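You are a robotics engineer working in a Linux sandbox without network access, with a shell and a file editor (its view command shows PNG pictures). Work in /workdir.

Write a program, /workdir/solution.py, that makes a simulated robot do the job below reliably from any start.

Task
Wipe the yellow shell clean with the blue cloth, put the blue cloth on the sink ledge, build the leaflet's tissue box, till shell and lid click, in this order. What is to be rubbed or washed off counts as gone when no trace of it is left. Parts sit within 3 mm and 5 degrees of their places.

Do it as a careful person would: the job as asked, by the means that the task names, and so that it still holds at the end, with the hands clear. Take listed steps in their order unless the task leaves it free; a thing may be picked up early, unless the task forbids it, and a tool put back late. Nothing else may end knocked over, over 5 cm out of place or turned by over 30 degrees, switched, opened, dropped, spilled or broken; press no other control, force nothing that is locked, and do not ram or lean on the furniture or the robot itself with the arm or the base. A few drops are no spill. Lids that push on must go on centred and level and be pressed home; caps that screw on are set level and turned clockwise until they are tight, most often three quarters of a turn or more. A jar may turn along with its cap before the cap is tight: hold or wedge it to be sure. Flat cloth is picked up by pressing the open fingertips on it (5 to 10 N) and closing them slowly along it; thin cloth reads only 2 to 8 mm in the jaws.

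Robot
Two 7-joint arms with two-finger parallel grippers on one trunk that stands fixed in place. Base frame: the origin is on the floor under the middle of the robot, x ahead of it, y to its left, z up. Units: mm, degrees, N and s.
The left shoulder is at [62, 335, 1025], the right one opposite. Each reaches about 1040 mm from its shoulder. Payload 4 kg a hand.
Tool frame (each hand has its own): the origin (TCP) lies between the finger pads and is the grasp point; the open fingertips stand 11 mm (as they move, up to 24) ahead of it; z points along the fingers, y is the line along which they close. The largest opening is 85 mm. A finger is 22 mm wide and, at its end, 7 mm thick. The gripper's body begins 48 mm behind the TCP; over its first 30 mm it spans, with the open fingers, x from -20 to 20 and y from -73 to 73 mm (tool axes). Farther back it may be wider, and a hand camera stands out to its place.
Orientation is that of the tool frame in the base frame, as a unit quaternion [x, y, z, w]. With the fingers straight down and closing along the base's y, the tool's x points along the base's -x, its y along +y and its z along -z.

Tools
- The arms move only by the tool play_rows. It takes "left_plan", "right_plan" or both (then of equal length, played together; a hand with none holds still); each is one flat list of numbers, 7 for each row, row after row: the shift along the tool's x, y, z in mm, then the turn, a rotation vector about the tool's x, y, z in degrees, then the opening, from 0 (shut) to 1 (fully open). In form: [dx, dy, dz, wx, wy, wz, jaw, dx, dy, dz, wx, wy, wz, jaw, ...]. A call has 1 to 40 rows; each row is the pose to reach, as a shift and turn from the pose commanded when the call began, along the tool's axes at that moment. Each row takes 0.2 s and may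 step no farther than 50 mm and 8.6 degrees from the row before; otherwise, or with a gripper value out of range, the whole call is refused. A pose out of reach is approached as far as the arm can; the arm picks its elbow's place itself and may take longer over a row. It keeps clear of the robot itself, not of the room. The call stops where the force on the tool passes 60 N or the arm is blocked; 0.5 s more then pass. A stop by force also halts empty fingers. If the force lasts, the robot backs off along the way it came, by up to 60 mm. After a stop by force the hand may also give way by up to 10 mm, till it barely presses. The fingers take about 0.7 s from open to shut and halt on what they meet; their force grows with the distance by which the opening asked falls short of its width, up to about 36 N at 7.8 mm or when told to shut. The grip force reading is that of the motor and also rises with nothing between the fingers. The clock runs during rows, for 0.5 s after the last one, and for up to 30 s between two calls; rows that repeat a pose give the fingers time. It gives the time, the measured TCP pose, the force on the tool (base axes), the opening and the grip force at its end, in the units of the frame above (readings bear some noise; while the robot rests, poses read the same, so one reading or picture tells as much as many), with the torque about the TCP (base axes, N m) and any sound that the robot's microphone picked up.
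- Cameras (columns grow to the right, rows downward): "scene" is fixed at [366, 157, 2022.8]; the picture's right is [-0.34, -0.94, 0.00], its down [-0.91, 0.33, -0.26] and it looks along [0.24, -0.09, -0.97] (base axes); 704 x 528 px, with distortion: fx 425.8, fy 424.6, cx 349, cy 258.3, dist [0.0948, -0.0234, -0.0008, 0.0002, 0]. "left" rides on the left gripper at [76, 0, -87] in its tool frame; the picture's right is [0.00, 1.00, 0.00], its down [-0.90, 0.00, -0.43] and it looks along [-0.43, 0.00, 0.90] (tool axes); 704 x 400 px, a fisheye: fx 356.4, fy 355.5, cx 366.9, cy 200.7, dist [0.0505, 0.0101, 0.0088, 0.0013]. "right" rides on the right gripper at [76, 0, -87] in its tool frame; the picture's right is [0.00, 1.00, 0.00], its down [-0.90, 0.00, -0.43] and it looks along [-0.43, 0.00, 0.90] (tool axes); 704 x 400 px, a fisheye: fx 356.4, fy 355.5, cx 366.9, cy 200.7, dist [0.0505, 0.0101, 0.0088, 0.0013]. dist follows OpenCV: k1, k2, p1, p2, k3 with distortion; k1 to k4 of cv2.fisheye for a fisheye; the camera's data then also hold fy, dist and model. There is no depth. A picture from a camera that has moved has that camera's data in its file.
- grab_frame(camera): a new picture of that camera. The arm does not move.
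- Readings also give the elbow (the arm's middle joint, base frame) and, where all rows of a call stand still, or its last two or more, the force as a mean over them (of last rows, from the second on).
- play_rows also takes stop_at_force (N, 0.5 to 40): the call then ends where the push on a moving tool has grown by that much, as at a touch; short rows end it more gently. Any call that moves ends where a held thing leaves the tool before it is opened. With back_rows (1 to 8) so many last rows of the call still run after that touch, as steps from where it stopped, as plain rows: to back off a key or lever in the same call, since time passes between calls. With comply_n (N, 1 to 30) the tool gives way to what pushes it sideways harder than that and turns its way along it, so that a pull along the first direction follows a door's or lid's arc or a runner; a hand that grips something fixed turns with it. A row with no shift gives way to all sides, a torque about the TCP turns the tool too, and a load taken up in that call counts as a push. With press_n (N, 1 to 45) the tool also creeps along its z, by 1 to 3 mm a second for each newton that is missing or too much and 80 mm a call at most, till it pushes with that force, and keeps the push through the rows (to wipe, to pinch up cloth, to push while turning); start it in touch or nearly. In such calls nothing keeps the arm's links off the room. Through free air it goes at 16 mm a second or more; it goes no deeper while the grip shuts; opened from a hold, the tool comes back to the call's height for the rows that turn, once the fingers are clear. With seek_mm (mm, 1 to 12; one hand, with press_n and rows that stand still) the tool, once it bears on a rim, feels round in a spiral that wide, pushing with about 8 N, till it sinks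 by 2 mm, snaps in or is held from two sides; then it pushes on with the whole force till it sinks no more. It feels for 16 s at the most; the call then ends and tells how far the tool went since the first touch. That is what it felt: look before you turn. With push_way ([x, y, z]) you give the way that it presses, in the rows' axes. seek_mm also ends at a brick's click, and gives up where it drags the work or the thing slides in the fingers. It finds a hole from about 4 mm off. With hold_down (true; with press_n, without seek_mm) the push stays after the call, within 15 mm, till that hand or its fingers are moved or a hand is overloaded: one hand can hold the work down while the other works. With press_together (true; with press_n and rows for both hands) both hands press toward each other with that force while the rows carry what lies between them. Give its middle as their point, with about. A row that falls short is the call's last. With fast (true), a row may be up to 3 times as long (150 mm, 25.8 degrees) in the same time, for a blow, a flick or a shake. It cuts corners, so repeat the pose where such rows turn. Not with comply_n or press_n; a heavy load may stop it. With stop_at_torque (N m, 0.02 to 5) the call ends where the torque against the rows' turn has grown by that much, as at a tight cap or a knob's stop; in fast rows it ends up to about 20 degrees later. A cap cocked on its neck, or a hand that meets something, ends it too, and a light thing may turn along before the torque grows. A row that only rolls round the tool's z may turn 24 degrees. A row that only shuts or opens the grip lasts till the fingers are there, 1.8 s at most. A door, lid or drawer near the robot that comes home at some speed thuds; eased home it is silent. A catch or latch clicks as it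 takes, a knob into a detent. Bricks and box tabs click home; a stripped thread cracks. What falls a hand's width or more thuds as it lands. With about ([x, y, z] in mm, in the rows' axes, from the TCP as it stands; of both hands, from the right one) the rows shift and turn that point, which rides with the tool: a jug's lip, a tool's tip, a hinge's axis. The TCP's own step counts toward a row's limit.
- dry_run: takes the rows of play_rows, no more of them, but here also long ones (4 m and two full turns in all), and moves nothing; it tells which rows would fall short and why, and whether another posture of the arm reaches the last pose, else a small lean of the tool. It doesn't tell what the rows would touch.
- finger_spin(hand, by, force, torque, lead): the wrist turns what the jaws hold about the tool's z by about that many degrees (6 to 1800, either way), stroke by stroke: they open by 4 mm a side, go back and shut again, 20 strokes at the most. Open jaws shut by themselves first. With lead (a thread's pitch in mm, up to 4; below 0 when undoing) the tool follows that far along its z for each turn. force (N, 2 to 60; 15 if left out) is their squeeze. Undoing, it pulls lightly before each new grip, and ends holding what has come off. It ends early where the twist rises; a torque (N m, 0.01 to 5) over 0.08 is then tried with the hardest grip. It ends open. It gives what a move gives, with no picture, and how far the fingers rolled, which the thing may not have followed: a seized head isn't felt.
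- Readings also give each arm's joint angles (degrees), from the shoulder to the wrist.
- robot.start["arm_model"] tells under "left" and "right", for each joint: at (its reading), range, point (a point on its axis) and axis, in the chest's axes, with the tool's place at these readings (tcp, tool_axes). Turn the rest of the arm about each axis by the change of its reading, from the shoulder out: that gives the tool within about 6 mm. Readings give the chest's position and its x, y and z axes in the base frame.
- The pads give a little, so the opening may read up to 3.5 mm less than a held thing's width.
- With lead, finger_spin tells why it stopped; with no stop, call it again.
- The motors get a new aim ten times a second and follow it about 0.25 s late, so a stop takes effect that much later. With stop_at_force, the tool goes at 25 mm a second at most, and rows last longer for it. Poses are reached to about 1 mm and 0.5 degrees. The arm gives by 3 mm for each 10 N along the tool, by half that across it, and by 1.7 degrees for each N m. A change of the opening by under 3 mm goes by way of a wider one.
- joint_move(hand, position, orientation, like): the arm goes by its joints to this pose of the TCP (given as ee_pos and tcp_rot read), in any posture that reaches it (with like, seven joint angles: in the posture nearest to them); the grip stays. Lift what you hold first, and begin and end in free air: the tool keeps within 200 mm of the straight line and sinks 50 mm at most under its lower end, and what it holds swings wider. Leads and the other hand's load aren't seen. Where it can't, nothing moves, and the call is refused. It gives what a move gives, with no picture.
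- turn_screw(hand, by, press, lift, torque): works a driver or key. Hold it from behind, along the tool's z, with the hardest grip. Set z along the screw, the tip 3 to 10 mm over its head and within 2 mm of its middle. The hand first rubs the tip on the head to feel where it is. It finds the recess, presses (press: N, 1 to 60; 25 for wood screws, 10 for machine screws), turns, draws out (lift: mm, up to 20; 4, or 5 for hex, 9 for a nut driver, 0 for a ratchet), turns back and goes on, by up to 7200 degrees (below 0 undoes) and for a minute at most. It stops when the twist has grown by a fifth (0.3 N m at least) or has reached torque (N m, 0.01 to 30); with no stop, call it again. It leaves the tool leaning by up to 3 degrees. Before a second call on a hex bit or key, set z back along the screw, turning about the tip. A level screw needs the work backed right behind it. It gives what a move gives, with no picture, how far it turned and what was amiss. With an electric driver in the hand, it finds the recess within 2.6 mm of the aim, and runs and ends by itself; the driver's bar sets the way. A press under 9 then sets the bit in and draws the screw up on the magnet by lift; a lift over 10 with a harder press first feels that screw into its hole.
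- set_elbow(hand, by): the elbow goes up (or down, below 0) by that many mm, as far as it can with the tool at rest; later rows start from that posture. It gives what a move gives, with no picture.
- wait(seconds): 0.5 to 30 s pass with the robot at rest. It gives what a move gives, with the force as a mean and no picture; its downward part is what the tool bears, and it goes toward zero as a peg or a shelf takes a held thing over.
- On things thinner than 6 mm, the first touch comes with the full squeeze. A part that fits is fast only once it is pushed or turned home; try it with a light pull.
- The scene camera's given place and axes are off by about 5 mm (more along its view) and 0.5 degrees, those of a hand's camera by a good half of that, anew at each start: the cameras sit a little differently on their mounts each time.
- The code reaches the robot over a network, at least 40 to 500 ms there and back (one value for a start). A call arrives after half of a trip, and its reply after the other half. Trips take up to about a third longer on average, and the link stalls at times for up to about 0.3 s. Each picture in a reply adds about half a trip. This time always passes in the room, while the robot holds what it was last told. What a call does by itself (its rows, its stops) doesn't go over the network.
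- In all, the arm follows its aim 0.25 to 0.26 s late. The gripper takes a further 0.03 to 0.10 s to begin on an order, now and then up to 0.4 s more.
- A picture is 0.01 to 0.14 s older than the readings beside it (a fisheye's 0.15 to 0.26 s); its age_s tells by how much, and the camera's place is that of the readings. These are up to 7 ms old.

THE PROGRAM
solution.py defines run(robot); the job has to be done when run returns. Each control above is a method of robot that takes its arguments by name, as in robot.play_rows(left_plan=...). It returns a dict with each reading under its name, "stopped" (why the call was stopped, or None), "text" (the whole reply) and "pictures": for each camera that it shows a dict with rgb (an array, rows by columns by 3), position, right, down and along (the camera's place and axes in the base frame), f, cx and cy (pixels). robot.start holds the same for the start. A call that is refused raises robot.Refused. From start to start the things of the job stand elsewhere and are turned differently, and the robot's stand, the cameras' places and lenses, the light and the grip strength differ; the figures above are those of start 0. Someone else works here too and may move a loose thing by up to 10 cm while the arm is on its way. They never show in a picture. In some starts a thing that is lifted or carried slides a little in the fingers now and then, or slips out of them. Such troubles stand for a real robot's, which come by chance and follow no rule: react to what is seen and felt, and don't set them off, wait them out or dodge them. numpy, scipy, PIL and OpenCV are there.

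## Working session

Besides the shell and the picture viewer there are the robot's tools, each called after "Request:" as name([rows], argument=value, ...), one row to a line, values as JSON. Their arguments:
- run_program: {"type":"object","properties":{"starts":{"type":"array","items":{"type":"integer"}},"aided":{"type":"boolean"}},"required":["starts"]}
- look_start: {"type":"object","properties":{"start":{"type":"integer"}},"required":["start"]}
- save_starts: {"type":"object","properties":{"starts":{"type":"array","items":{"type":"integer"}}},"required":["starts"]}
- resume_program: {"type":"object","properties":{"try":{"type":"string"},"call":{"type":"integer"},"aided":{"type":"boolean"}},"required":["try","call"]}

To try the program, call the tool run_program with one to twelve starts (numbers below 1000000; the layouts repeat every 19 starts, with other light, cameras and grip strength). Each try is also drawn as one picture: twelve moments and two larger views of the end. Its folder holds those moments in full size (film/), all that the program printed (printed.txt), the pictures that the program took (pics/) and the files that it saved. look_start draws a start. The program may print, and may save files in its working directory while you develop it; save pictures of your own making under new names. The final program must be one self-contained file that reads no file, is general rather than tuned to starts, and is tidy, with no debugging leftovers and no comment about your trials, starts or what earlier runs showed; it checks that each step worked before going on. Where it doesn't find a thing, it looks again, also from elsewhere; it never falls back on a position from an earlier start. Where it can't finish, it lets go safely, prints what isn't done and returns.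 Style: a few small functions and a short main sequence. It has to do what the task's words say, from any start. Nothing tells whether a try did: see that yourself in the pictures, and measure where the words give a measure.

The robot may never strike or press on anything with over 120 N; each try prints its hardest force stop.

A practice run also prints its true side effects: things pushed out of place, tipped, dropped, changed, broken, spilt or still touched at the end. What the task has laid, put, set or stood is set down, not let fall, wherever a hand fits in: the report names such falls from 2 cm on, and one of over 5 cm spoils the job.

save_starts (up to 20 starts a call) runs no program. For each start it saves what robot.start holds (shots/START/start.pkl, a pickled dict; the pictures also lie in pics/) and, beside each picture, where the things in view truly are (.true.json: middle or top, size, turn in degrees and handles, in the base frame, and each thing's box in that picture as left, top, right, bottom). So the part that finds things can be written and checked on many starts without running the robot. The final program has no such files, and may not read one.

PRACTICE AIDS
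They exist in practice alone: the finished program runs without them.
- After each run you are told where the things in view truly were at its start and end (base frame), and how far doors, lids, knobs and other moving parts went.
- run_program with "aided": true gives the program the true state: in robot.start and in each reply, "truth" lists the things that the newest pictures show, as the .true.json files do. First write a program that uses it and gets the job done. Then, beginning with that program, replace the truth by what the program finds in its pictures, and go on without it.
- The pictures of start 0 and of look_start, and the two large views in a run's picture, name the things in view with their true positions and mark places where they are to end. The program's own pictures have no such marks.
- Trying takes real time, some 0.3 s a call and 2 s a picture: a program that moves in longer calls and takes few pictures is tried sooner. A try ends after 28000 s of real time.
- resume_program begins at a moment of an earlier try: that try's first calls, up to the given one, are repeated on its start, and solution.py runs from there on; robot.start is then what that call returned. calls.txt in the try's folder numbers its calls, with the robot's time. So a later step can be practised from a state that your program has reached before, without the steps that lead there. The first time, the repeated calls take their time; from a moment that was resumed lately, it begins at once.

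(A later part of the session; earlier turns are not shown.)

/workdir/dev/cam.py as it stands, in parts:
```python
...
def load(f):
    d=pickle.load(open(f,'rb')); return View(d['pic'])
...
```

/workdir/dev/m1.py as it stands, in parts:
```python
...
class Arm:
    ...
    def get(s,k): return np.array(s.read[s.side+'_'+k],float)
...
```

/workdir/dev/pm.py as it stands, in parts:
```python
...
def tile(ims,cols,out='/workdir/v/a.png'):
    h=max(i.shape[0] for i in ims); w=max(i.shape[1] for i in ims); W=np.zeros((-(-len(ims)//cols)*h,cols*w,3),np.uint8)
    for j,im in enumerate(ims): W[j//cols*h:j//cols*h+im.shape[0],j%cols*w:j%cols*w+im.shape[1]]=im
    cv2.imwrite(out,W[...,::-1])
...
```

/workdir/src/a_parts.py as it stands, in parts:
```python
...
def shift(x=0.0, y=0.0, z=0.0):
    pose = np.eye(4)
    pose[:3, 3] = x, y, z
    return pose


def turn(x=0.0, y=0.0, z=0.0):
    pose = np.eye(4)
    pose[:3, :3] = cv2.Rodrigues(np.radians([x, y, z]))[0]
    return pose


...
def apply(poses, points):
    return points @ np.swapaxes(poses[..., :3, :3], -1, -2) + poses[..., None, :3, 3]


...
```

```bash
cd /workdir; cat src/d_job.py
```

```text
# ---------------------------------------------------------------- planning

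# Boxes, as their lowest and highest corners, that have to be free of other parts.
HAND_ROOM = [((-22, -75, -120), (22, 75, -45)), ((0, -35, -130), (105, 35, -62))]
BUILD_ROOM = [((-125, -80, -1), (125, 80, 200))]
WIPE_ROOM = [((-125, -190, -1), (125, 75, 200)), ((-110, -300, 45), (110, 0, 200))]
PINCH = shift(0, 34.5, 58) @ DOWN


def clearance(boxes, frames, points):
    """How near points come to boxes, for one frame or each of many; below zero inside."""
    local = apply(inv(frames), points)
    return np.min([np.maximum(low - local, local - high).max(-1).min(-1)
                   for low, high in np.array(boxes)], 0)


def squared(grip, hold):
    """A part's pose in the tool, once the pads have centred it and turned it square."""
    off = grip @ hold
    return shift(off[0, 3], 0, off[2, 3]) @ turn(y=rotvec(off)[1]) @ inv(hold)


def rubbing(face, x, z, gap):
    """The cloth hand, slanting down at the shell's -y wall, its fingertips a gap from (x, z)."""
    return face @ shift(x, -36 - gap, z) @ turn(x=60) @ turn(z=90) @ DOWN @ shift(z=-24)


class Bench:
    """The two arms and what is known of the counter."""

    def __init__(self, robot):
        self.arms = self.left, self.right = Arm(robot, 'left'), Arm(robot, 'right')
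        self.poses, self.built = {}, []
        self.ledge = self.cloth = self.low = self.high = None

    def use(self, arm):
        """Gives the work area over to one arm."""
        (self.left if arm is self.right else self.right).park()
        return arm

    def nearest(self, pose):
        return min(self.arms, key=lambda arm: arm.excess(pose @ DOWN))

    def others(self, part):
        return np.vstack([apply(pose, p.body) for p, pose in self.poses.items() if p is not part])

    def plan(self, part, start, goal):
        """The best (arm, start, hold) to carry a part to a goal in one grasp, or None."""
        others, options = self.others(part), []
        starts = [start @ turn(z=spin) for spin in part.spins]
        least = max(self.nearest(start).excess(start @ shift(z=30) @ part.holds[0]), 0)
        for arm, pose, hold in ((a, p, h) for a in self.arms for p in starts for h in part.holds):
            excess = arm.excess(shift(z=30) @ pose @ hold)
            if excess > least + 20:
                continue
            pick = arm.leaned(pose @ hold)
            place = goal @ inv(squared(inv(pick) @ pose, hold))
            twist = max(abs(arm.twist(pick)), abs(arm.twist(place)))
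            stretch = arm.excess(shift(z=part.mouth + 15) @ place)
            if twist < 140 and stretch < -3:
                fingers = ((-12, -part.jaws[0] / 2 - 22, -45), (12, part.jaws[0] / 2 + 22, 22))
                room = clearance([fingers, *HAND_ROOM], pick, others)
                askew = abs((inv(pose) @ pick)[2, 1]) * 100
                cost = (max(excess, -40) + max(stretch, -40) / 2 + max(twist - 70, 0) / 2
                        + 5 * askew - 8 * min(room, 12))
                options.append((cost, (arm, pose, hold)))
        return min(options, key=lambda option: option[0])[1] if options else None

    def free_spot(self, part, room, usable, yaws=range(0, 360, 15)):
        """A usable place for a part on the work area, with room round it and near the robot."""
        spots = level_poses(grid(*(np.arange(a, b, 20) for a, b in zip(self.low + 45, self.high)),
                                 [COUNTER], yaws).reshape(-1, 4))
        corners = apply(spots, part.body)[..., :2]
        spots = spots[((corners > self.low + 20) & (corners < self.high)).all((1, 2))]
        away = norm(spots[:, :2, 3] - (self.low[0] + 130, 20), axis=1)
        merit = np.minimum(clearance(room, spots, self.others(part)), 30) - 0.06 * away
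        for spot in spots[np.argsort(-merit)]:
            if usable(spot):
                return spot
        raise GiveUp(f'there is no place for the {part.name}')

    # ------------------------------------------------------------ finding things

    def overview(self, arm, x, y, gap=430):
        point = shift(x, y, COUNTER)
        return self.use(arm).look(arm.facing(point @ turn(z=arm.heading(point @ DOWN) / 2), gap, 25))

    def find_cloth(self, x, y):
        for dx, dy in ((0, 0), (120, 0), (-60, 220), (150, 260)):
            self.cloth = cloth_in(self.overview(self.right, x + dx, y + dy))
            if self.cloth is not None:
                return self.cloth
        raise GiveUp('the cloth is not to be seen')

    def overviews(self):
        """Views of the whole counter from the ledge to the parts board."""
        x, y = self.low
        return [self.overview(arm, x + dx, y + dy)
                for arm, dy in ((self.right, 170), (self.left, 600)) for dx in (130, 300)]

    def spot(self, part, views, middle, span):
        """Searches views for a part round a point; tells whether it was there."""
        heights = {COUNTER, COUNTER + (22 if part in (FRAME, LID) else 8)}
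        if self.built:
            heights.add(COUNTER + part.seat[2, 3])
        pose = search(part, views, middle - span, middle + span, sorted(heights))
        if agreement(part, views, pose) < 0.4:
            return False
        self.poses[part] = oriented(part, views, pose if tilt_of(pose) > 4 else levelled(pose))
        return True

    def spot_anywhere(self, part, views):
        return self.spot(part, views, self.low + (240, 400), np.array([240, 480]))

    def find(self, part, near):
        """Looks for a part afresh, near a pose first, then from elsewhere and all over."""
        arm, middle = self.nearest(near), near[:2, 3]
        for offsets in (((-20, -70), (30, 70)), ((-110, 30), (90, -30))):
            views = [self.overview(arm, *(middle + offset), 340) for offset in offsets]
            if self.spot(part, views, middle, 170):
                return
        if not self.spot_anywhere(part, self.overviews()):
            raise GiveUp(f'the {part.name} is not to be seen')

    def calibrate(self, arm):
        """Finds how the camera sits on the hand, from the shell seen at several turns of the wrist."""
        top = shift(*self.poses[SHELL][:3, 3]) @ shift(z=SHELL.size[2])
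        top = top @ turn(z=arm.heading(top @ DOWN))
        mount, pose = arm.camera.mount, self.poses[SHELL]
        views = [self.use(arm).look(arm.facing(top @ shift(y=y) @ turn(z=yaw), gap, pitch))
                 for y, yaw, gap, pitch in ((0, 100, 240, 0), (90, 0, 230, 0), (0, 0, 290, 25),
                                            (-90, 0, 230, 0), (0, -100, 240, 0))]
        pose = fit(SHELL, views, pose, SLIDING + MOUNT, (14, 10, 7, 5, 3, 2, 1.5, 1, 1))
        if min(agreement(SHELL, [view], pose) for view in views) < 0.45:
            arm.camera.mount = mount
            raise Setback('the views of the shell disagree')
        self.poses[SHELL] = oriented(SHELL, views, pose)

    def survey(self):
        """Finds the cloth on its ledge and all parts, and sets the bounds of the work area."""
        for arm in self.arms:
            arm.unfold()
        self.ledge = shift(*self.find_cloth(470, -440)[:3, 3])
        self.low = self.ledge[:2, 3] + (-57, 125)
        views = self.overviews()
        for view in views[1::2]:
            view.camera.white = np.median(chroma(view.rgb[60:300, 150:550]), (0, 1))
        for part in (SHELL, BASE, PACK, POT, LID, FRAME, DIVIDER):
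            near = self.poses[LID] if part is DIVIDER else shift(*self.low + (200, 350))
            if not (self.spot(part, views, near[:2, 3], 170) if part is DIVIDER
                    else self.spot_anywhere(part, views)):
                self.find(part, near)
            if part is SHELL:
                for arm in self.arms:
                    self.persist(SHELL, lambda: self.calibrate(arm))
        self.high = np.array([self.low[0] + 420, self.poses[DIVIDER][1, 3] - 60])

    def locate(self, arm, part, hold):
        """Measures a part from across and from just above its grasp, where the hand then stays."""
        above = shift(y=hold[1, 3], z=part.size[2] + 32) @ shift(*-hold[:3, 3]) @ hold
        guess = self.poses[part]
        over = shift(*guess[:3, 3]) @ turn(z=yaw_of(guess) + 90) @ shift(z=part.size[2] + 85)
        views = [self.use(arm).look(arm.leaned(arm.handier(over @ DOWN) @ shift(10), guess))]
        pose = fit(part, views, guess, SLIDING, (10, 6, 4, 2.5, 1.5))
        views.append(arm.look(arm.leaned(pose @ above, pose @ hold)))
        pose = best_fit(part, views, [pose, fit(part, views, pose, LEVEL)], LOOSE)
        if tilt_of(pose) < 2.5:
            pose = fit(part, views, levelled(pose), LEVEL, (2.5, 1.5, 1))
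        if min(agreement(part, [view], pose) for view in views) < 0.45:
            raise Setback('it is not where it was')
        if part is POT:
            pose = pose @ turn(z=yaw_of(guess) - yaw_of(pose))
        self.poses[part] = oriented(part, views, pose)
        return self.poses[part]

    def inspect(self, arm):
        """Measures the box as far as it is built; gives the views."""
        anchor = SHELL if SHELL in self.built else BASE
        box = self.poses[BASE]
        top = box @ shift(z=anchor.seat[2, 3] + anchor.size[2])
        if abs(arm.twist(top @ DOWN)) > 90:
            top = top @ turn(z=180)
        views = [self.use(arm).look(arm.leaned(top @ shift(x, y, 105) @ DOWN, top))
                 for x, y in ((20, 18), (-15, -18))]
        for view in views:
            for part in self.built[self.built.index(anchor) + 1:]:
                if anchor is BASE or part in (POT, LID):
                    view.hide(apply(box @ part.seat, part.body))
        pose = fit(anchor, views, box @ anchor.seat, SLIDING, (10, 6, 4, 2.5, 1.5, 1))
        if agreement(anchor, views, pose) < 0.45:
            self.find(anchor, box)
            pose = levelled(self.poses[anchor])
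        box = shift(*pose[:2, 3], COUNTER) @ turn(z=yaw_of(pose))
        self.poses.update({part: box @ part.seat for part in self.built})
        return views

    def in_hand(self, arm, part, grip):
        """The part's pose in the tool, seen anew since it may have slid down."""
        if part in (BASE, DIVIDER):
            return grip
        views = [arm.look()]
        pose = best_fit(part, views, [shift(z=-z) @ arm.pose @ grip for z in range(0, 28, 7)], HELD)
        return inv(arm.pose) @ pose if agreement(part, views, pose) > 0.5 else grip

    # ------------------------------------------------------------ handling parts

    def persist(self, part, step, tries=6):
        """Repeats a step after each setback, with the hands clear and the part found again."""
        for _ in range(tries):
            try:
                return step()
            except Setback as setback:
                print(f'{part.name}: {setback}; trying again')
                busy = [arm for arm in self.arms if arm.opening < 85]
                near = busy[0].pose if busy else self.poses[part]
                self.let_go()
                self.find(part, near)
        raise GiveUp(f'the {part.name} could not be handled')

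    def let_go(self):
        """Sets down what the hands still hold and raises them."""
        for arm in self.arms:
            if arm.holding:
                arm.holding = False
                arm.feel(shift(z=COUNTER + 26 - arm.pose[2, 3]) @ arm.pose)
            if arm.opening < 85:
                arm.grip(min(arm.read('grip_width') + 12, 85))
                arm.rise(max(CLEAR + 25 - arm.pose[2, 3], 5))
                arm.grip(85)

    def grasp(self, arm, part, pose, hold):
        """Closes the hand on a part from just above it; gives the part's pose in the tool."""
        goal = arm.leaned(pose @ hold)
        arm.grip(part.jaws[0] if not hold[1, 3] else BASE.jaws[0])
        above = goal @ shift(z=hold[2, 3] - part.size[2] - 30)
        arm.follow([above], 10)
        arm.settle(above)
        if arm.feel(goal, 6, 6) and distance(arm.pose, goal) > 4:
            raise Setback('the fingers met something')
        arm.settle(goal)
        grip = squared(inv(arm.pose) @ pose, hold)
        if abs(arm.grip(0) - (BASE.width if hold[1, 3] else part.width)) > 2.5:
            raise Setback('the grasp missed')
        return grip

    def fetch(self, part, goal):
        """Picks a part up so that it can go to a goal, by way of another place if need be."""
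        for _ in range(4):
            start = self.poses[part]
            plan = self.plan(part, start, goal)
            if plan is None:
                room = [(-part.size / 2 - 45, part.size / 2 + (45, 45, 200))]
                self.bring(part, self.free_spot(part, room, lambda spot: self.plan(part, start, spot)
                                                and self.plan(part, spot, goal)))
                continue
            arm, self.poses[part], hold = plan
            if part is not BASE and self.built:
                self.inspect(arm)
            pose = self.locate(arm, part, hold)
            if distance(pose, start) < 25 and abs(yaw_of(inv(plan[1]) @ pose)) < 20:
                grip = self.grasp(arm, part, pose, hold)
                arm.holding = True
                arm.rise(28, 7)
                return arm, grip
        raise Setback('it keeps changing its place')

    def carry(self, arm, part, grip, goal):
        """Takes the held part to high above a goal."""
        over = shift(z=CLEAR + 12 - goal[2, 3]) @ goal @ inv(grip)
        arm.travel(arm.leaned(over), over[2, 3])
        return self.in_hand(arm, part, grip)

    def set_down(self, arm, part, grip, goal):
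        grip = self.carry(arm, part, grip, goal)
        arm.travel(arm.leaned(shift(z=35) @ goal @ inv(grip)), 0)
        arm.feel(arm.leaned(shift(z=-12) @ goal @ inv(grip)))
        self.release(arm, part, goal)

    def release(self, arm, part, pose):
        arm.grip(part.jaws[1])
        self.poses[part] = pose
        arm.rise(pose[2, 3] + part.size[2] + 40 - arm.pose[2, 3])
        arm.grip(85)

    def bring(self, part, goal):
        arm, grip = self.fetch(part, goal)
        self.set_down(arm, part, grip, goal)

    # ------------------------------------------------------------ wiping

    def marks(self):
        """The dirtier long wall of the shell, as the turn that makes it -y, and the marks on it."""
        arm, found = self.nearest(self.poses[SHELL]), []
        for spin in (0, 180):
            face = self.poses[SHELL] @ turn(z=spin)
            views = [self.use(arm).look(arm.leaned(arm.handier(face @ shift(0, -y, z) @ DOWN),
                                                   face @ shift(z=40)))
                     for y, z in ((140, 160), (205, 150))]
            face = fit(SHELL, views, face, SLIDING)
            if agreement(SHELL, views, face) < 0.4:
                raise Setback('it is not where it was')
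            found.append((turn(z=spin), marks_in(views, face)))
        return max(found, key=lambda wall: len(wall[1]))

    def present(self, spin):
        """Stands the shell where the left hand can hold it and the right one wipe the dirty wall."""
        def usable(face):
            return (self.left.excess(shift(z=50) @ face @ PINCH) < -10
                    and -400 < self.right.excess(rubbing(face, 0, 38, 60)) < -60)

        face = self.free_spot(SHELL, WIPE_ROOM, usable, range(-45, 16, 15))
        self.bring(SHELL, face @ spin)
        hold = inv(face @ spin) @ self.left.handier(face @ PINCH)
        pose = self.locate(self.left, SHELL, hold)
        if distance(pose, face) > 20 or abs(yaw_of(inv(face @ spin) @ pose)) > 20:
            raise Setback('it is not where it was put')
        self.grasp(self.left, SHELL, pose, hold)
        return pose @ spin

    def take_cloth(self):
        arm = self.right
        for _ in range(4):
            view = arm.look(arm.facing(self.cloth, 260, 15))
            cloth = cloth_in(view)
            if cloth is None:
                raise Setback('the cloth is not where it was')
            self.cloth = cloth
            arm.grip(51)
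            arm.travel(arm.leaned(shift(z=50) @ cloth @ DOWN))
            arm.feel(shift(z=-55) @ arm.pose, 3, 3)
            arm.play([[0, 0, 0, 0, 0, 0, jaw] for jaw in np.r_[0.6, np.linspace(0.6, 0, 11), 0, 0]], press_n=8)
            arm.opening = 0
            arm.rise(60)
            arm.holding = arm.read('grip_width') > 1.5
            if arm.holding:
                return
            arm.grip(85)
        raise Setback('the cloth did not come up')

    def rub(self, face, marks):
        arm = self.right
        low = np.min([*marks, (-30, 0, 30)], 0) - (20, 0, 2)
        high = np.max([*marks, (30, 0, 46)], 0) + (20, 0, 0)
        (left, _, bottom), (right, _, top) = np.clip([low, high], (-80, -99, 24), (80, 99, 60))
        arm.travel(rubbing(face, 0, 45, 100), CLEAR + 150)
        arm.follow([rubbing(face, 0, 38, 40)], 15)
        if not arm.feel(rubbing(face, 0, 38, -5), 5):
            raise Setback('the cloth did not touch it')
        middle = (bottom + top) / 2
        strokes = ((left, middle), (left, bottom), (right, bottom), (right, top), (left, top),
                   (left, middle), (right, middle), (0, middle))
        for _ in range(3):
            gap = -36 - (inv(face) @ arm.pose @ shift(z=24))[1, 3]
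            arm.follow([rubbing(face, x, z, gap) for x, z in strokes], 15, press_n=6,
                       push_way=(inv(arm.pose) @ face)[:3, 1].tolist())
        arm.follow([rubbing(face, 0, 45, 100)], 15)

    def lay_cloth(self):
        """Lays the hanging cloth along the ledge, foot first."""
        arm = self.right
        arm.travel(self.ledge @ shift(0, 45, 150) @ DOWN, CLEAR + 150)
        arm.follow([self.ledge @ shift(0, 40, 110) @ DOWN, self.ledge @ shift(0, -35, 50) @ DOWN], 12)
        arm.feel(self.ledge @ shift(0, -35, 24) @ DOWN, 3)
        arm.grip(50)
        arm.rise(100)
        arm.grip(85)

    def cloth_to_ledge(self):
        """Sees to it that the cloth lies on the ledge."""
        for _ in range(5):
            try:
                if self.right.holding:
                    self.lay_cloth()
                x, y = (inv(self.ledge) @ self.find_cloth(*self.right.pose[:2, 3]))[:2, 3]
                if abs(x) < 25 and abs(y) < 70:
                    return
                self.take_cloth()
            except Setback as setback:
                print(f'blue cloth: {setback}; trying again')
                self.let_go()
        raise GiveUp('the cloth would not stay on the ledge')

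    def wipe_wall(self, spin, marks):
        face = self.present(spin)
        self.take_cloth()
        self.rub(face, marks)
        self.left.grip(BASE.jaws[0])
        self.left.rise(70)
        self.left.grip(85)
        self.left.park()
        self.cloth_to_ledge()

    def wipe_shell(self):
        for wiped in range(4):
            spin, marks = self.persist(SHELL, self.marks)
            if wiped and not len(marks):
                return
            self.persist(SHELL, lambda: self.wipe_wall(spin, marks))

    # ------------------------------------------------------------ building

    def place_base(self):
        """Stands the base where there is room and the parts from the board can be put in."""
        def usable(box):
            return all(self.plan(part, self.poses[part], box @ part.seat) for part in (DIVIDER, LID, FRAME))

        box = self.poses[BASE]
        inside = (apply(box, BASE.body)[:, :2] > self.low).all()
        if not (inside and usable(box) and clearance(BUILD_ROOM, box, self.others(BASE)) > 5):
            self.bring(BASE, self.free_spot(BASE, BUILD_ROOM, usable))
        arm = self.nearest(self.poses[BASE])
        hold = inv(self.poses[BASE]) @ arm.handier(self.poses[BASE] @ shift(z=18) @ DOWN)
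        if not usable(self.locate(arm, BASE, hold)):
            raise Setback('it is out of reach')

    def click(self, arm):
        """Presses ever harder till the tabs click."""
        for force in (6, 10, 13, 16, 20, 25):
            if not arm.clicked:
                arm.press(force)
        arm.ease()
        return arm.clicked

    def insert(self, arm, part, grip):
        """Lowers a part into its seat, trying round about if it catches; tells whether it went in."""
        seat = self.poses[BASE] @ part.seat
        grip = self.carry(arm, part, grip, seat)
        arm.clicked = False
        for x, y in ((0, 0), (1.2, 0), (-1.2, 0), (0, 1.3), (0, -1.3), (2.4, 1), (-2.4, -1), (-1, 2.5), (1, -2.5)):
            goal = seat @ shift(x, y) @ inv(grip)
            if part is DIVIDER:
                goal = shift(z=max(seat[2, 3] + 82 - goal[2, 3], 0)) @ goal
            over = shift(z=max(seat[2, 3] + part.mouth + 6, CLEAR - 25) - seat[2, 3]) @ goal
            if arm.pose[2, 3] > over[2, 3] + 20:
                arm.follow([shift(z=20) @ over], 15)
            mouth = shift(z=part.mouth + 5) @ goal
            if not arm.feel(mouth, 4, 6):
                arm.settle(mouth)
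                arm.feel(shift(z=-3) @ goal, 4, 3 if part.mouth < 20 else 5)
            gap = arm.pose[2, 3] - goal[2, 3]
            if gap < (40 if part is DIVIDER else 4 if part.clicks else 2.8):
                if not part.clicks or self.click(arm):
                    return True
            arm.rise(max(part.mouth + 6 - gap, 8), 5)
            grip = self.in_hand(arm, part, grip)
        return False

    def seated(self, arm, part):
        """Whether a part that has been let go sits in its place."""
        views = self.inspect(arm)
        return True

    def fit_in(self, part):
        arm, grip = self.fetch(part, self.poses[BASE] @ part.seat)
        origin = self.poses[part]
        if not self.insert(arm, part, grip):
            self.set_down(arm, part, grip, origin)
            raise Setback('it would not go in')
        self.release(arm, part, self.poses[BASE] @ part.seat)
        self.built.append(part)
        if not self.seated(arm, part):
            self.built.remove(part)
            raise Setback('it is not in its place')

    def build(self):
        self.persist(BASE, self.place_base)
        self.built.append(BASE)
        for part in PARTS[1:]:
            self.persist(part, lambda: self.fit_in(part))


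def run(robot):
    bench = Bench(robot)
    steps = [('finding the things', bench.survey), ('wiping the shell', bench.wipe_shell),
             ('putting the cloth on the ledge', bench.cloth_to_ledge), ('building the box', bench.build)]
    try:
        while steps:
            steps[0][1]()
            steps.pop(0)
    except (GiveUp, Setback, robot.Refused) as reason:
        print(f'Stopped: {reason}. Not done: {", ".join(name for name, _ in steps)}.')
    bench.let_go()
    for arm in bench.arms:
        arm.park()
```

View /workdir/start0/pics/000_scene.png

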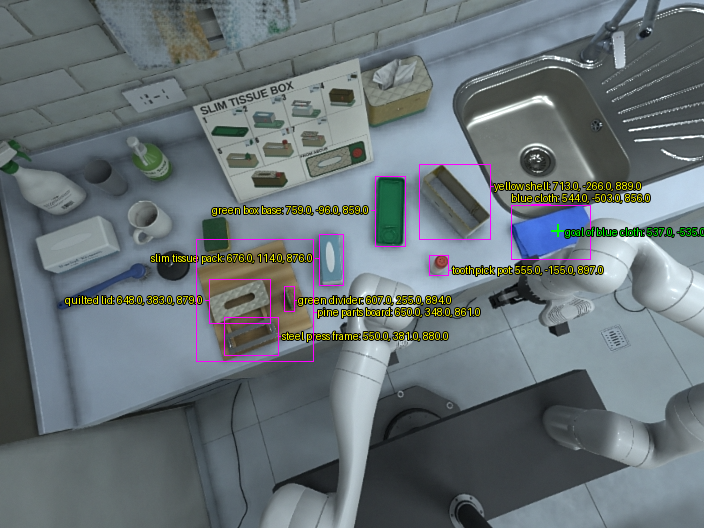

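```bash
cd /workdir; cat dev/lib.py dev/plan_test.py dev/pm.py; cat dev/e5.py; ls runs | head -80; python3 -c "
import pickle
L=pickle.load(open('dev/layouts.pkl','rb'))
print(type(L)); 
k=list(L)[0] if isinstance(L,dict) else 0
print(L[k])"
```

```text
import pickle,os,glob,sys,time
exec(compile(open('/workdir/src/a_parts.py').read()+open('/workdir/src/b_vision.py').read(),'ab','exec'))
from pm import tile
np.set_printoptions(suppress=True,linewidth=200)
NAMES={'green box base':BASE,'slim tissue pack':PACK,'steel press frame':FRAME,'yellow shell':SHELL,'green divider':DIVIDER,'toothpick pot':POT,'quilted lid':LID}
SHORT={p.name.split()[-1]:p for p in PARTS}
def true_pose(x):
    p=NAMES[x['name']]; return shift(*x['centre'][:2],x['centre'][2]-p.size[2]/2 if x['tilt']>0 else x['foot_top_z'][0])@turn(z=x['yaw']+90*(p is DIVIDER))
def diff(T,G,sym=180):
    D=inv(G)@T; return np.r_[D[:3,3],np.degrees(np.arcsin(D[:2,2])),(yaw_of(D)+sym/2)%sym-sym/2]
def draw(v,part,T,scale=2,crop=True,gain=1.3,edges=None):
    im=cv2.resize(np.clip(v.rgb*gain*(.6+.4*v.clear[...,None]),0,255).astype(np.uint8),None,fx=scale,fy=scale,interpolation=cv2.INTER_CUBIC)
    px,n,sh=v.trace(part.edges if edges is None else edges,T)
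    for p in px[sh]: cv2.circle(im,(int(((p.real+.5)*scale-.5)*16),int(((p.imag+.5)*scale-.5)*16)),12,(255,0,255),-1,cv2.LINE_AA,4)
    if crop and sh.any():
        p=px[sh]*scale; im=im[max(int(p.imag.min())-20,0):int(p.imag.max())+20,max(int(p.real.min())-20,0):int(p.real.max())+20]
    return im
S10=[0,1,3,6,8,9,12,13,15,16]; NOM=shift(76,0,-87)@turn(y=-25.5)@turn(z=90); M10=pickle.load(open('/workdir/dev/mounts.pkl','rb')); _C={}
def raw10(s,n): return pickle.load(open(f'/workdir/runs/010_start{s}/{n}.pkl','rb'))
def view10(s,n):
    d=raw10(s,n); c=d['cam']; r=d['read']
    T=shift(*r[c+'_ee_pos']); T[:3,:3]=Rotation.from_quat(r[c+'_tcp_rot']).as_matrix()
    if (s,c) not in _C:
        C=_C[s,c]=Camera(d['pic'],T); C.mount=NOM@nudge(M10[s,c]); C.white=np.median(chroma(raw10(s,'sv_'+c)['pic']['rgb'][:230]),(0,1))
    v=View(d['pic'],_C[s,c],T,r[c+'_grip_width']); v.things={x['name']:x for x in d['truth']}
    v.truth={NAMES[x['name']]:true_pose(x) for x in d['truth'] if x['name'] in NAMES}
    return v
from lib import *
exec(open('/workdir/src/c_arm.py').read()+open('/workdir/src/d_job.py').read())
class Rb: start=pickle.load(open('/workdir/shots/0/start.pkl','rb'))
L=pickle.load(open('layouts.pkl','rb'))
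def fetch(b,part,goal,log):
    start=b.poses[part]; plan=b.plan(part,start,goal)
    if plan is None:
        room=[(-part.size/2-45,part.size/2+(45,45,200))]
        spot=b.free_spot(part,room,lambda s:b.plan(part,start,s) and b.plan(part,s,goal)); log.append('FERRY'); fetch(b,part,spot,log); plan=b.plan(part,spot,goal)
    arm,pose,hold=plan; pick=arm.leaned(pose@hold); lean=np.degrees(np.arccos(min(1,-pick[2,2])))
    log.append(part.name.split()[-1][:2]+arm.side[0].upper()+('%d'%lean if lean>1 else '')); b.poses[part]=goal
for i,T in L.items():
    t0=time.time(); b=Bench(Rb); b.poses={NAMES[n]:true_pose(x) for n,x in T.items() if n in NAMES}
    b.low=np.array(T['blue cloth']['centre'][:2])+(-57,125); b.high=np.array([b.low[0]+420,b.poses[DIVIDER][1,3]-60]); log=[]
    usable=lambda face: b.left.excess(shift(z=50)@face@PINCH)<-10 and -400<b.right.excess(rubbing(face,0,38,60))<-60
    f=b.free_spot(SHELL,WIPE_ROOM,usable,range(-45,16,15)); log.append('W%d,%d,%d c%d'%(*f[:2,3],yaw_of(f),clearance(WIPE_ROOM,f,b.others(SHELL)))); fetch(b,SHELL,f,log)
    us=lambda box: all(b.plan(p,b.poses[p],box@p.seat) for p in (DIVIDER,LID,FRAME)); box=b.poses[BASE]
    if not(us(box) and clearance(BUILD_ROOM,box,b.others(BASE))>5):
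        box=b.free_spot(BASE,BUILD_ROOM,us); log.append('B%d,%d,%d c%d'%(*box[:2,3],yaw_of(box),clearance(BUILD_ROOM,box,b.others(BASE)))); fetch(b,BASE,box,log)
    for p in PARTS[1:]: fetch(b,p,box@p.seat,log)
    print(i,' '.join(log),'%.0fs'%(time.time()-t0))
import sys,pickle,cv2,numpy as np,argparse
def tile(ims,cols,out='/workdir/v/a.png'):
    h=max(i.shape[0] for i in ims); w=max(i.shape[1] for i in ims); W=np.zeros((-(-len(ims)//cols)*h,cols*w,3),np.uint8)
    for j,im in enumerate(ims): W[j//cols*h:j//cols*h+im.shape[0],j%cols*w:j%cols*w+im.shape[1]]=im
    cv2.imwrite(out,W[...,::-1])
if __name__=='__main__':
    a=argparse.ArgumentParser(); a.add_argument('files',nargs='+'); a.add_argument('-o',default='/workdir/v/a.png'); a.add_argument('-c',type=int,default=3); a.add_argument('-s',type=float,default=.7); a.add_argument('-g',type=float,default=1); a.add_argument('--crop',type=int,nargs=4); a=a.parse_args()
    ims=[]
    for f in a.files:
        im=pickle.load(open(f,'rb'))['pic']['rgb'] if f.endswith('pkl') else cv2.imread(f)[...,::-1]
        if a.crop: im=im[a.crop[1]:a.crop[3],a.crop[0]:a.crop[2]]
        im=np.clip(cv2.resize(im,None,fx=a.s,fy=a.s,interpolation=cv2.INTER_CUBIC if a.s>1 else cv2.INTER_AREA)*a.g,0,255).astype(np.uint8)
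        cv2.putText(im,f.split('start')[-1][:-4],(4,14),0,.5,(255,255,0),1); ims.append(im)
    tile(ims,a.c,a.o)
def run(robot):
    L,R=Arm(robot,'left'),Arm(robot,'right'); t0=time.time()
    T={x['name']:x for x in robot.start['truth']}
    c=T['yellow shell']; S=at(*c['centre'][:2],850,c['yaw']); C=T['blue cloth']['centre']
    air=c['centre'][1]<-50
    R.swing(at(C[0],C[1],1050)@DOWN)
    g=shift(0,34.7,58)@DOWN; G=S@g
    L.swing(shift(z=110)@G); L.grip(24); L.move(shift(z=50)@G,still=2); L.move(G,step=10); L.show('at'); L.grip(0); L.show('pinch')
    R.grip(51); R.move(at(C[0],C[1],895)@DOWN); R.by(z=-45,step=3,stop_at_force=3); R.show('touch')
    R.play([[0,0,0,0,0,0,j] for j in np.r_[.6,.6,np.linspace(.6,0,10),0,0]],press_n=8); R.jaw=0; R.show('cloth')
    R.by(z=190,step=30); print('wall',time.time()-t0)
    if air:
        L.by(z=110,step=25); S=shift(520,0,1050)@turn(x=-55)@shift(0,36,-39); L.move(S@g); L.show('air'); L.snap('l0')
        def W(x,z,gap): return S@shift(x,-36-gap,z)@turn(x=90)@turn(z=90)@DOWN@shift(z=-24)
        R.move(shift(z=30)@W(0,38,130)); R.move(W(0,38,120))
    else:
        def W(x,z,gap,tilt=60): return S@shift(x,-36-gap,z)@turn(x=tilt)@turn(z=90)@DOWN@shift(z=-24)
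        R.move(W(0,160,120)); R.move(W(0,45,110),step=25)
    R.snap('w0'); R.show('ready')
    R.move(W(0,38,35),step=15)
    R.move(W(0,38,-5),step=4,stop_at_force=5); R.wait(); R.show('touch'); R.snap('w1'); R.snap('w1s','scene')
    q=(inv(S)@R.pose@shift(z=24))[:3,3]; print(q,'wall',time.time()-t0); gap=-36-q[1]
    n=(R.pose[:3,:3].T@S[:3,1]).tolist()
    for k in range(2):
        q=(inv(S)@R.pose@shift(z=24))[:3,3]; gap=-36-q[1]
        R.follow([W(x,z,gap) for x,z in ((-50,38),(-50,26),(50,26),(50,46),(-50,46),(0,38))],step=15,press_n=6,push_way=n); R.show('wiped'); L.wait(); L.show('  L')
        print((inv(S)@R.pose@shift(z=24))[:3,3],'wall',time.time()-t0)
        R.move(W(0,38,110)); R.move(W(80,38,130)); R.snap('w%d'%(k+2)); print(R.truth.get('yellow shell'))
        if k==0: R.move(W(0,38,110)); R.move(W(0,38,35),step=15); R.move(W(0,38,-5),step=4,stop_at_force=5)
    R.snap('l1','left')
002_start0
003_start9
004_start11
004_start15
004_start9
005_start9
006_start10
006_start9
007_start9
008_start9
009_start0
009_start10
009_start11
009_start2
009_start3
009_start5
009_start7
009_start8
010_start0
010_start1
010_start12
010_start13
010_start15
010_start16
010_start3
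010_start6
010_start8
010_start9
011_start9
012_start9
<class 'dict'>
{'blue cloth': {'name': 'blue cloth', 'centre': [544.0, -503.0, 856.0], 'corners': [[602.0, -403.0, 863.0], [495.0, -390.0, 851.0], [489.0, -604.0, 859.0], [590.0, -607.0, 853.0]], 'top_z': 873.0, 'own_corners': [[495.0, -390.0, 851.0], [497.0, -408.0, 860.0], [511.0, -393.0, 857.0], [509.0, -398.0, 855.0]], 'lies_open': 0.27, 'box': [-79, 178, 25, 261]}, 'yellow shell': {'name': 'yellow shell', 'centre': [713.0, -266.0, 889.0], 'size': [200.0, 72.0, 78.0], 'yaw': -162.0, 'tilt': 0, 'foot_top_z': [850.0, 928.0], 'box': [26, 258, 165, 386]}, 'sink ledge': {'name': 'sink ledge', 'top': [537.0, -535.0, 850.0], 'size': [370.0, 100.0], 'yaw': -90.0}, 'green box base': {'name': 'green box base', 'centre': [759.0, -96.0, 859.0], 'size': [209.0, 81.0, 18.0], 'yaw': 157.0, 'tilt': 0, 'foot_top_z': [850.0, 868.0], 'box': [216, 312, 291, 417]}, 'slim tissue pack': {'name': 'slim tissue pack', 'centre': [676.0, 114.0, 876.0], 'size': [136.0, 57.0, 52.0], 'yaw': -15.0, 'tilt': 0, 'foot_top_z': [850.0, 902.0], 'box': [362, 275, 450, 392]}, 'steel press frame': {'name': 'steel press frame', 'centre': [550.0, 381.0, 880.0], 'size': [132.0, 56.0, 17.0], 'yaw': -89.0, 'tilt': 0, 'foot_top_z': [872.0, 889.0], 'box': [589, 210, 691, 261]}, 'green divider': {'name': 'green divider', 'centre': [607.0, 255.0, 894.0], 'size': [3.0, 65.0, 70.0], 'yaw': -89.0, 'tilt': 0, 'foot_top_z': [859.0, 929.0], 'box': [531, 253, 557, 291]}, 'toothpick pot': {'name': 'toothpick pot', 'centre': [555.0, -155.0, 897.0], 'size': [34.0, 34.0, 94.0], 'yaw': -89.0, 'tilt': 0, 'foot_top_z': [850.0, 944.0], 'box': [92, 217, 172, 300]}, 'quilted lid': {'name': 'quilted lid', 'centre': [648.0, 383.0, 879.0], 'size': [150.0, 72.0, 14.0], 'yaw': -89.0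, 'tilt': 0, 'foot_top_z': [872.0, 886.0], 'box': [564, 276, 674, 338]}, 'pine parts board': {'name': 'pine parts board', 'centre': [650.0, 348.0, 861.0], 'size': [250.0, 270.0, 23.0], 'yaw': -89.0, 'tilt': 0, 'foot_top_z': [850.0, 873.0], 'box': [475, 196, 696, 379]}}
```

```bash
cd /workdir/dev; cat > lay.py <<'EOF'
from lib import *
L=pickle.load(open('layouts.pkl','rb'))
COL={'blue cloth':(60,60,255),'yellow shell':(230,200,0),'green box base':(0,160,0),'slim tissue pack':(100,200,255),'steel press frame':(160,160,160),'green divider':(0,220,120),'toothpick pot':(255,0,0),'quilted lid':(255,220,180),'pine parts board':(150,100,40),'sink ledge':(90,90,90)}
K=0.3
def px(p): return np.int32(np.c_[(560-p[:,1])*K,(920-p[:,0])*K])
def canvas(T,label):
    im=np.zeros((int(620*K),int(1200*K),3),np.uint8)+20
    for n,x in T.items():
        if n not in COL: continue
        if n=='blue cloth': c=np.array(x['corners'])
        else:
            cc=x.get('centre',x.get('top')); s=x['size']
            c=apply(shift(*cc)@turn(z=x['yaw']),np.array([(a*s[0]/2,b*s[1]/2,0) for a,b in((1,1),(1,-1),(-1,-1),(-1,1))]))
        cv2.polylines(im,[px(c)],True,COL[n],1,cv2.LINE_AA)
    for sg in(1,-1): cv2.circle(im,tuple(px(np.array([[60,330*sg]]))[0].tolist()),int(690*K),(70,70,70),1)
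    e=T['blue cloth']['centre'][0]-57
    cv2.line(im,*map(tuple,px(np.array([[e,600],[e,-700]])).tolist()),(120,120,120))
    cv2.putText(im,label,(3,14),0,.5,(255,255,255),1); cv2.rectangle(im,(0,0),im.shape[1::-1],(255,255,255)); return im
if __name__=='__main__': tile([canvas(T,str(i)) for i,T in L.items()],4)
EOF
python3 lay.py
```

```text
(no output)
```

View /workdir/v/a.png

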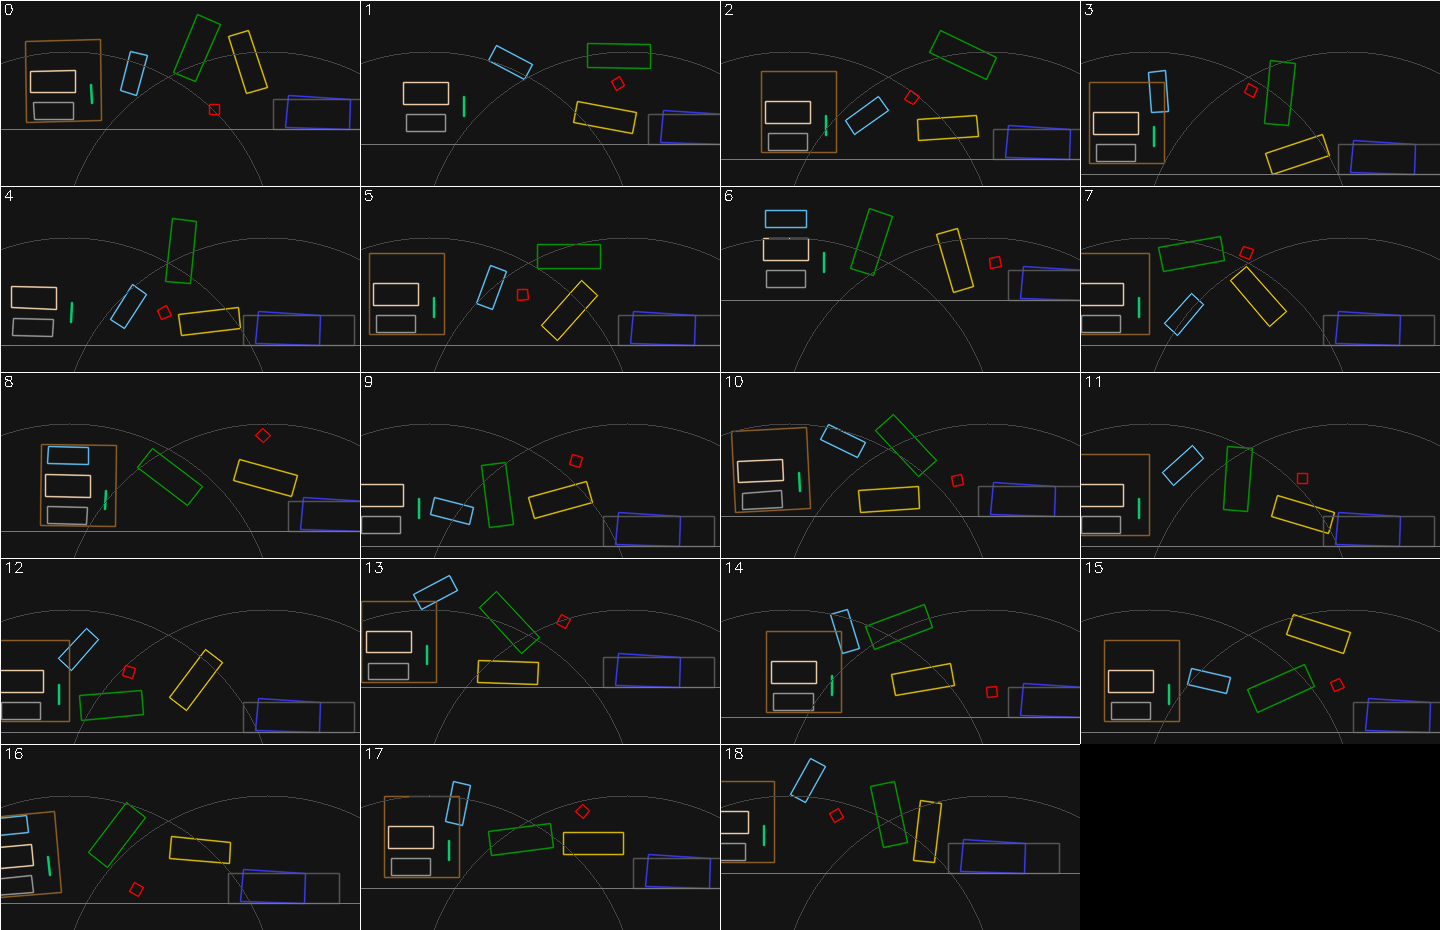

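```bash
cd /workdir; ls runs/010_start0 | head -50 | tr '\n' ' '; ls runs/010_start0/pics | head -8; df -h /workdir | tail -1; grep -h pinch runs/00[5-8]_*/printed.txt | head -5; cat runs/010_start0/pics/$(ls runs/010_start0/pics | grep json | sed -n 5p) | head -c 600; head -5 runs/010_start0/calls.txt | cut -c1-200; grep -h -i "left the\|leaves\|slip" runs/009_*/printed.txt | head -8 | cut -c1-250
```

```text
base_close.pkl base_low.pkl cal_left0.pkl cal_left1.pkl cal_left2.pkl cal_left3.pkl cal_left4.pkl cal_right0.pkl cal_right1.pkl cal_right2.pkl cal_right3.pkl cal_right4.pkl calls.txt cloth.pkl divider_close.pkl divider_face.pkl divider_held.pkl divider_low.pkl divider_side.pkl film film.png frame_close.pkl frame_held.pkl frame_low.pkl lid_close.pkl lid_held.pkl lid_low.pkl pack_close.pkl pack_low.pkl pics pot_close.pkl pot_held.pkl pot_low.pkl printed.txt shell_close.pkl shell_held.pkl shell_low.pkl solution.py sv_left.pkl sv_right.pkl 000_left.json
000_left.png
000_right.json
000_right.png
000_scene.json
000_scene.png
007_left.json
007_left.png
/dev/vda        252G  2.3G   79G   3% /
pinch t 28.4 [525.6 -98.1 911.3] [  0.1   0.1 105. ] F [ 0.3 -0.6 -0.4] M [ 0.05 -0.02 -0.03] w 3.0 30.1 J [  43.   51.    2.   52.   -2.   78. -146.]
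pinch t 25.2 [527.6  -0.5 908.8] [ -0.3   0.1 -85.9] F [-0.6  0.   1.4] M [ 0.19  0.02 -0.01] w 3.0 24.2 J [34. 42. -2. 70.  2. 68. 50.]
pinch t 19.1 [526.1 -98.5 907.3] [  0.   -0.2 -74.9] F [-0.5 -0.2  0. ] M [ 0.04  0.04 -0.03] w 2.6 29.1 J [42. 51. -1. 52.  1. 76. 32.]
{"position": [751.6, -89.2, 1187.5], "right": [-0.5204, -0.8538, 0.0032], "down": [-0.8536, 0.5202, -0.0282], "along": [0.0223, -0.0173, -0.9996], "f": 356.4, "cx": 366.9, "cy": 200.7, "fy": 355.5, "dist": [0.0505, 0.0101, 0.0088, 0.0013], "model": "fisheye", "age_s": 0.157}1 7.4 s joint_move
2 14.8 s joint_move
3 17.3 s play_rows
4 18.9 s wait
5 19.2 s grab_frame
```

```bash
cd /workdir; cat dev/slips.py; cat dev/e8.py | head -50
```

```text
import sys,re,numpy as np
for f in sys.argv[1:]:
    print('==',f); ref=None
    for l in open(f):
        l=l.rstrip()
        if 'MOVED' in l: print(l[:170]); continue
        if not l.startswith(' '): name=l; continue
        m=re.search(r'\[(.*?)\]',l); v=np.array(m.group(1).split(),float); tag=l.split()[0]
        if tag=='grip': ref=v; continue
        if tag=='left': continue
        if np.abs(v-ref).max()>1.5 or 'left the' in l or int(l.split('tilt')[1].split()[0])>2: print(name,ref,l[:140]); ref=v
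def run(robot):
    L,R=Arm(robot,'left'),Arm(robot,'right')
    T={x['name']:x for x in robot.start['truth']}
    names=['quilted lid','steel press frame','green divider','slim tissue pack','yellow shell','green box base','toothpick pot','blue cloth']
    log=open('log.txt','w')
    def P(*a): print(*a,file=log,flush=True)
    def upd(A,tag,held=None):
        for x in A.read.get('truth',[]):
            n=x['name']
            if n in T and n!=held and 'centre' in x and np.abs(np.subtract(x['centre'],T[n]['centre'])).max()>4: P('   MOVED',tag,A.read['time_s'],n,T[n]['centre'],T[n].get('yaw'),'->',x['centre'],x.get('yaw'),x.get('tilt'),'tcp',A.pose[:3,3].round())
            T[n]=x
    def pose(n):
        c=T[n]; return at(c['centre'][0],c['centre'][1],c['foot_top_z'][0],c['yaw'])
    def state(A,n,tag):
        upd(A,tag,n); c=T[n]; P('  ',tag,A.read['time_s'],'z',A.pose[2,3].round(),(inv(A.pose)@np.r_[c['centre'],1])[:3].round(),'tilt',c['tilt'],'w',A.get('grip_width'),(A.read['stopped'] or '')[:60])
    grips={'quilted lid':(shift(z=19)@DOWN,85),'steel press frame':(shift(z=15)@DOWN,70),'green divider':(shift(z=72)@turn(z=90)@DOWN,20),'slim tissue pack':(shift(z=40)@DOWN,85),'yellow shell':(shift(z=60)@DOWN,85),'toothpick pot':(shift(z=92)@DOWN,60)}
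    for n in ['slim tissue pack','steel press frame','yellow shell','green divider','toothpick pot','quilted lid']:
        if n not in T: continue
        g,op=grips[n]; best=None
        for A in (L,R):
            for f in (0,180):
                G=pose(n)@g@turn(z=f); U=G.copy(); U[2,3]=1020
                qs=[A.kin.ik(X[:3,3],X[:3,:3]) for X in (G,U)]
                if all(o for q,o in qs):
                    c=max(abs(q[6]) for q,o in qs)+np.linalg.norm(G[:2,3]-A.kin.sh[:2])
                    if best is None or c<best[0]: best=c,A,f,U
        if best is None: continue
        c,A,f,U=best; O=R if A is L else L; P(n,A.side)
        if abs(O.pose[1,3])<330: O.swing(at(380,380*O.kin.sign,1100)@DOWN)
        A.swing(U); A.grip(op); A.read=robot.grab_frame(camera=A.side)|{k:v for k,v in A.read.items() if k!='truth'}; upd(A,'above')
        G=pose(n)@g@turn(z=f); A.move(shift(z=50)@G,still=2); upd(A,'near'); G=pose(n)@g@turn(z=f); A.move(shift(z=50)@G,still=2)
        A.move(G,step=10,still=2); upd(A,'at'); A.grip(0); state(A,n,'grip'); U=G.copy(); U[2,3]=1020
        lost=False
        for tag,X in (('20',shift(z=20)@G),('50',shift(z=50)@G),('up',U),('away',shift(-60,100*A.kin.sign,15)@U),('back',U),('low',shift(z=12)@G)):
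            A.move(X,step=20,still=2); state(A,n,tag)
            if A.get('grip_width')<1: lost=True; break
        if not lost: A.by(z=-25,step=4,stop_at_force=4); state(A,n,'down')
        A.grip(op); A.move(U); state(A,n,'left')
```

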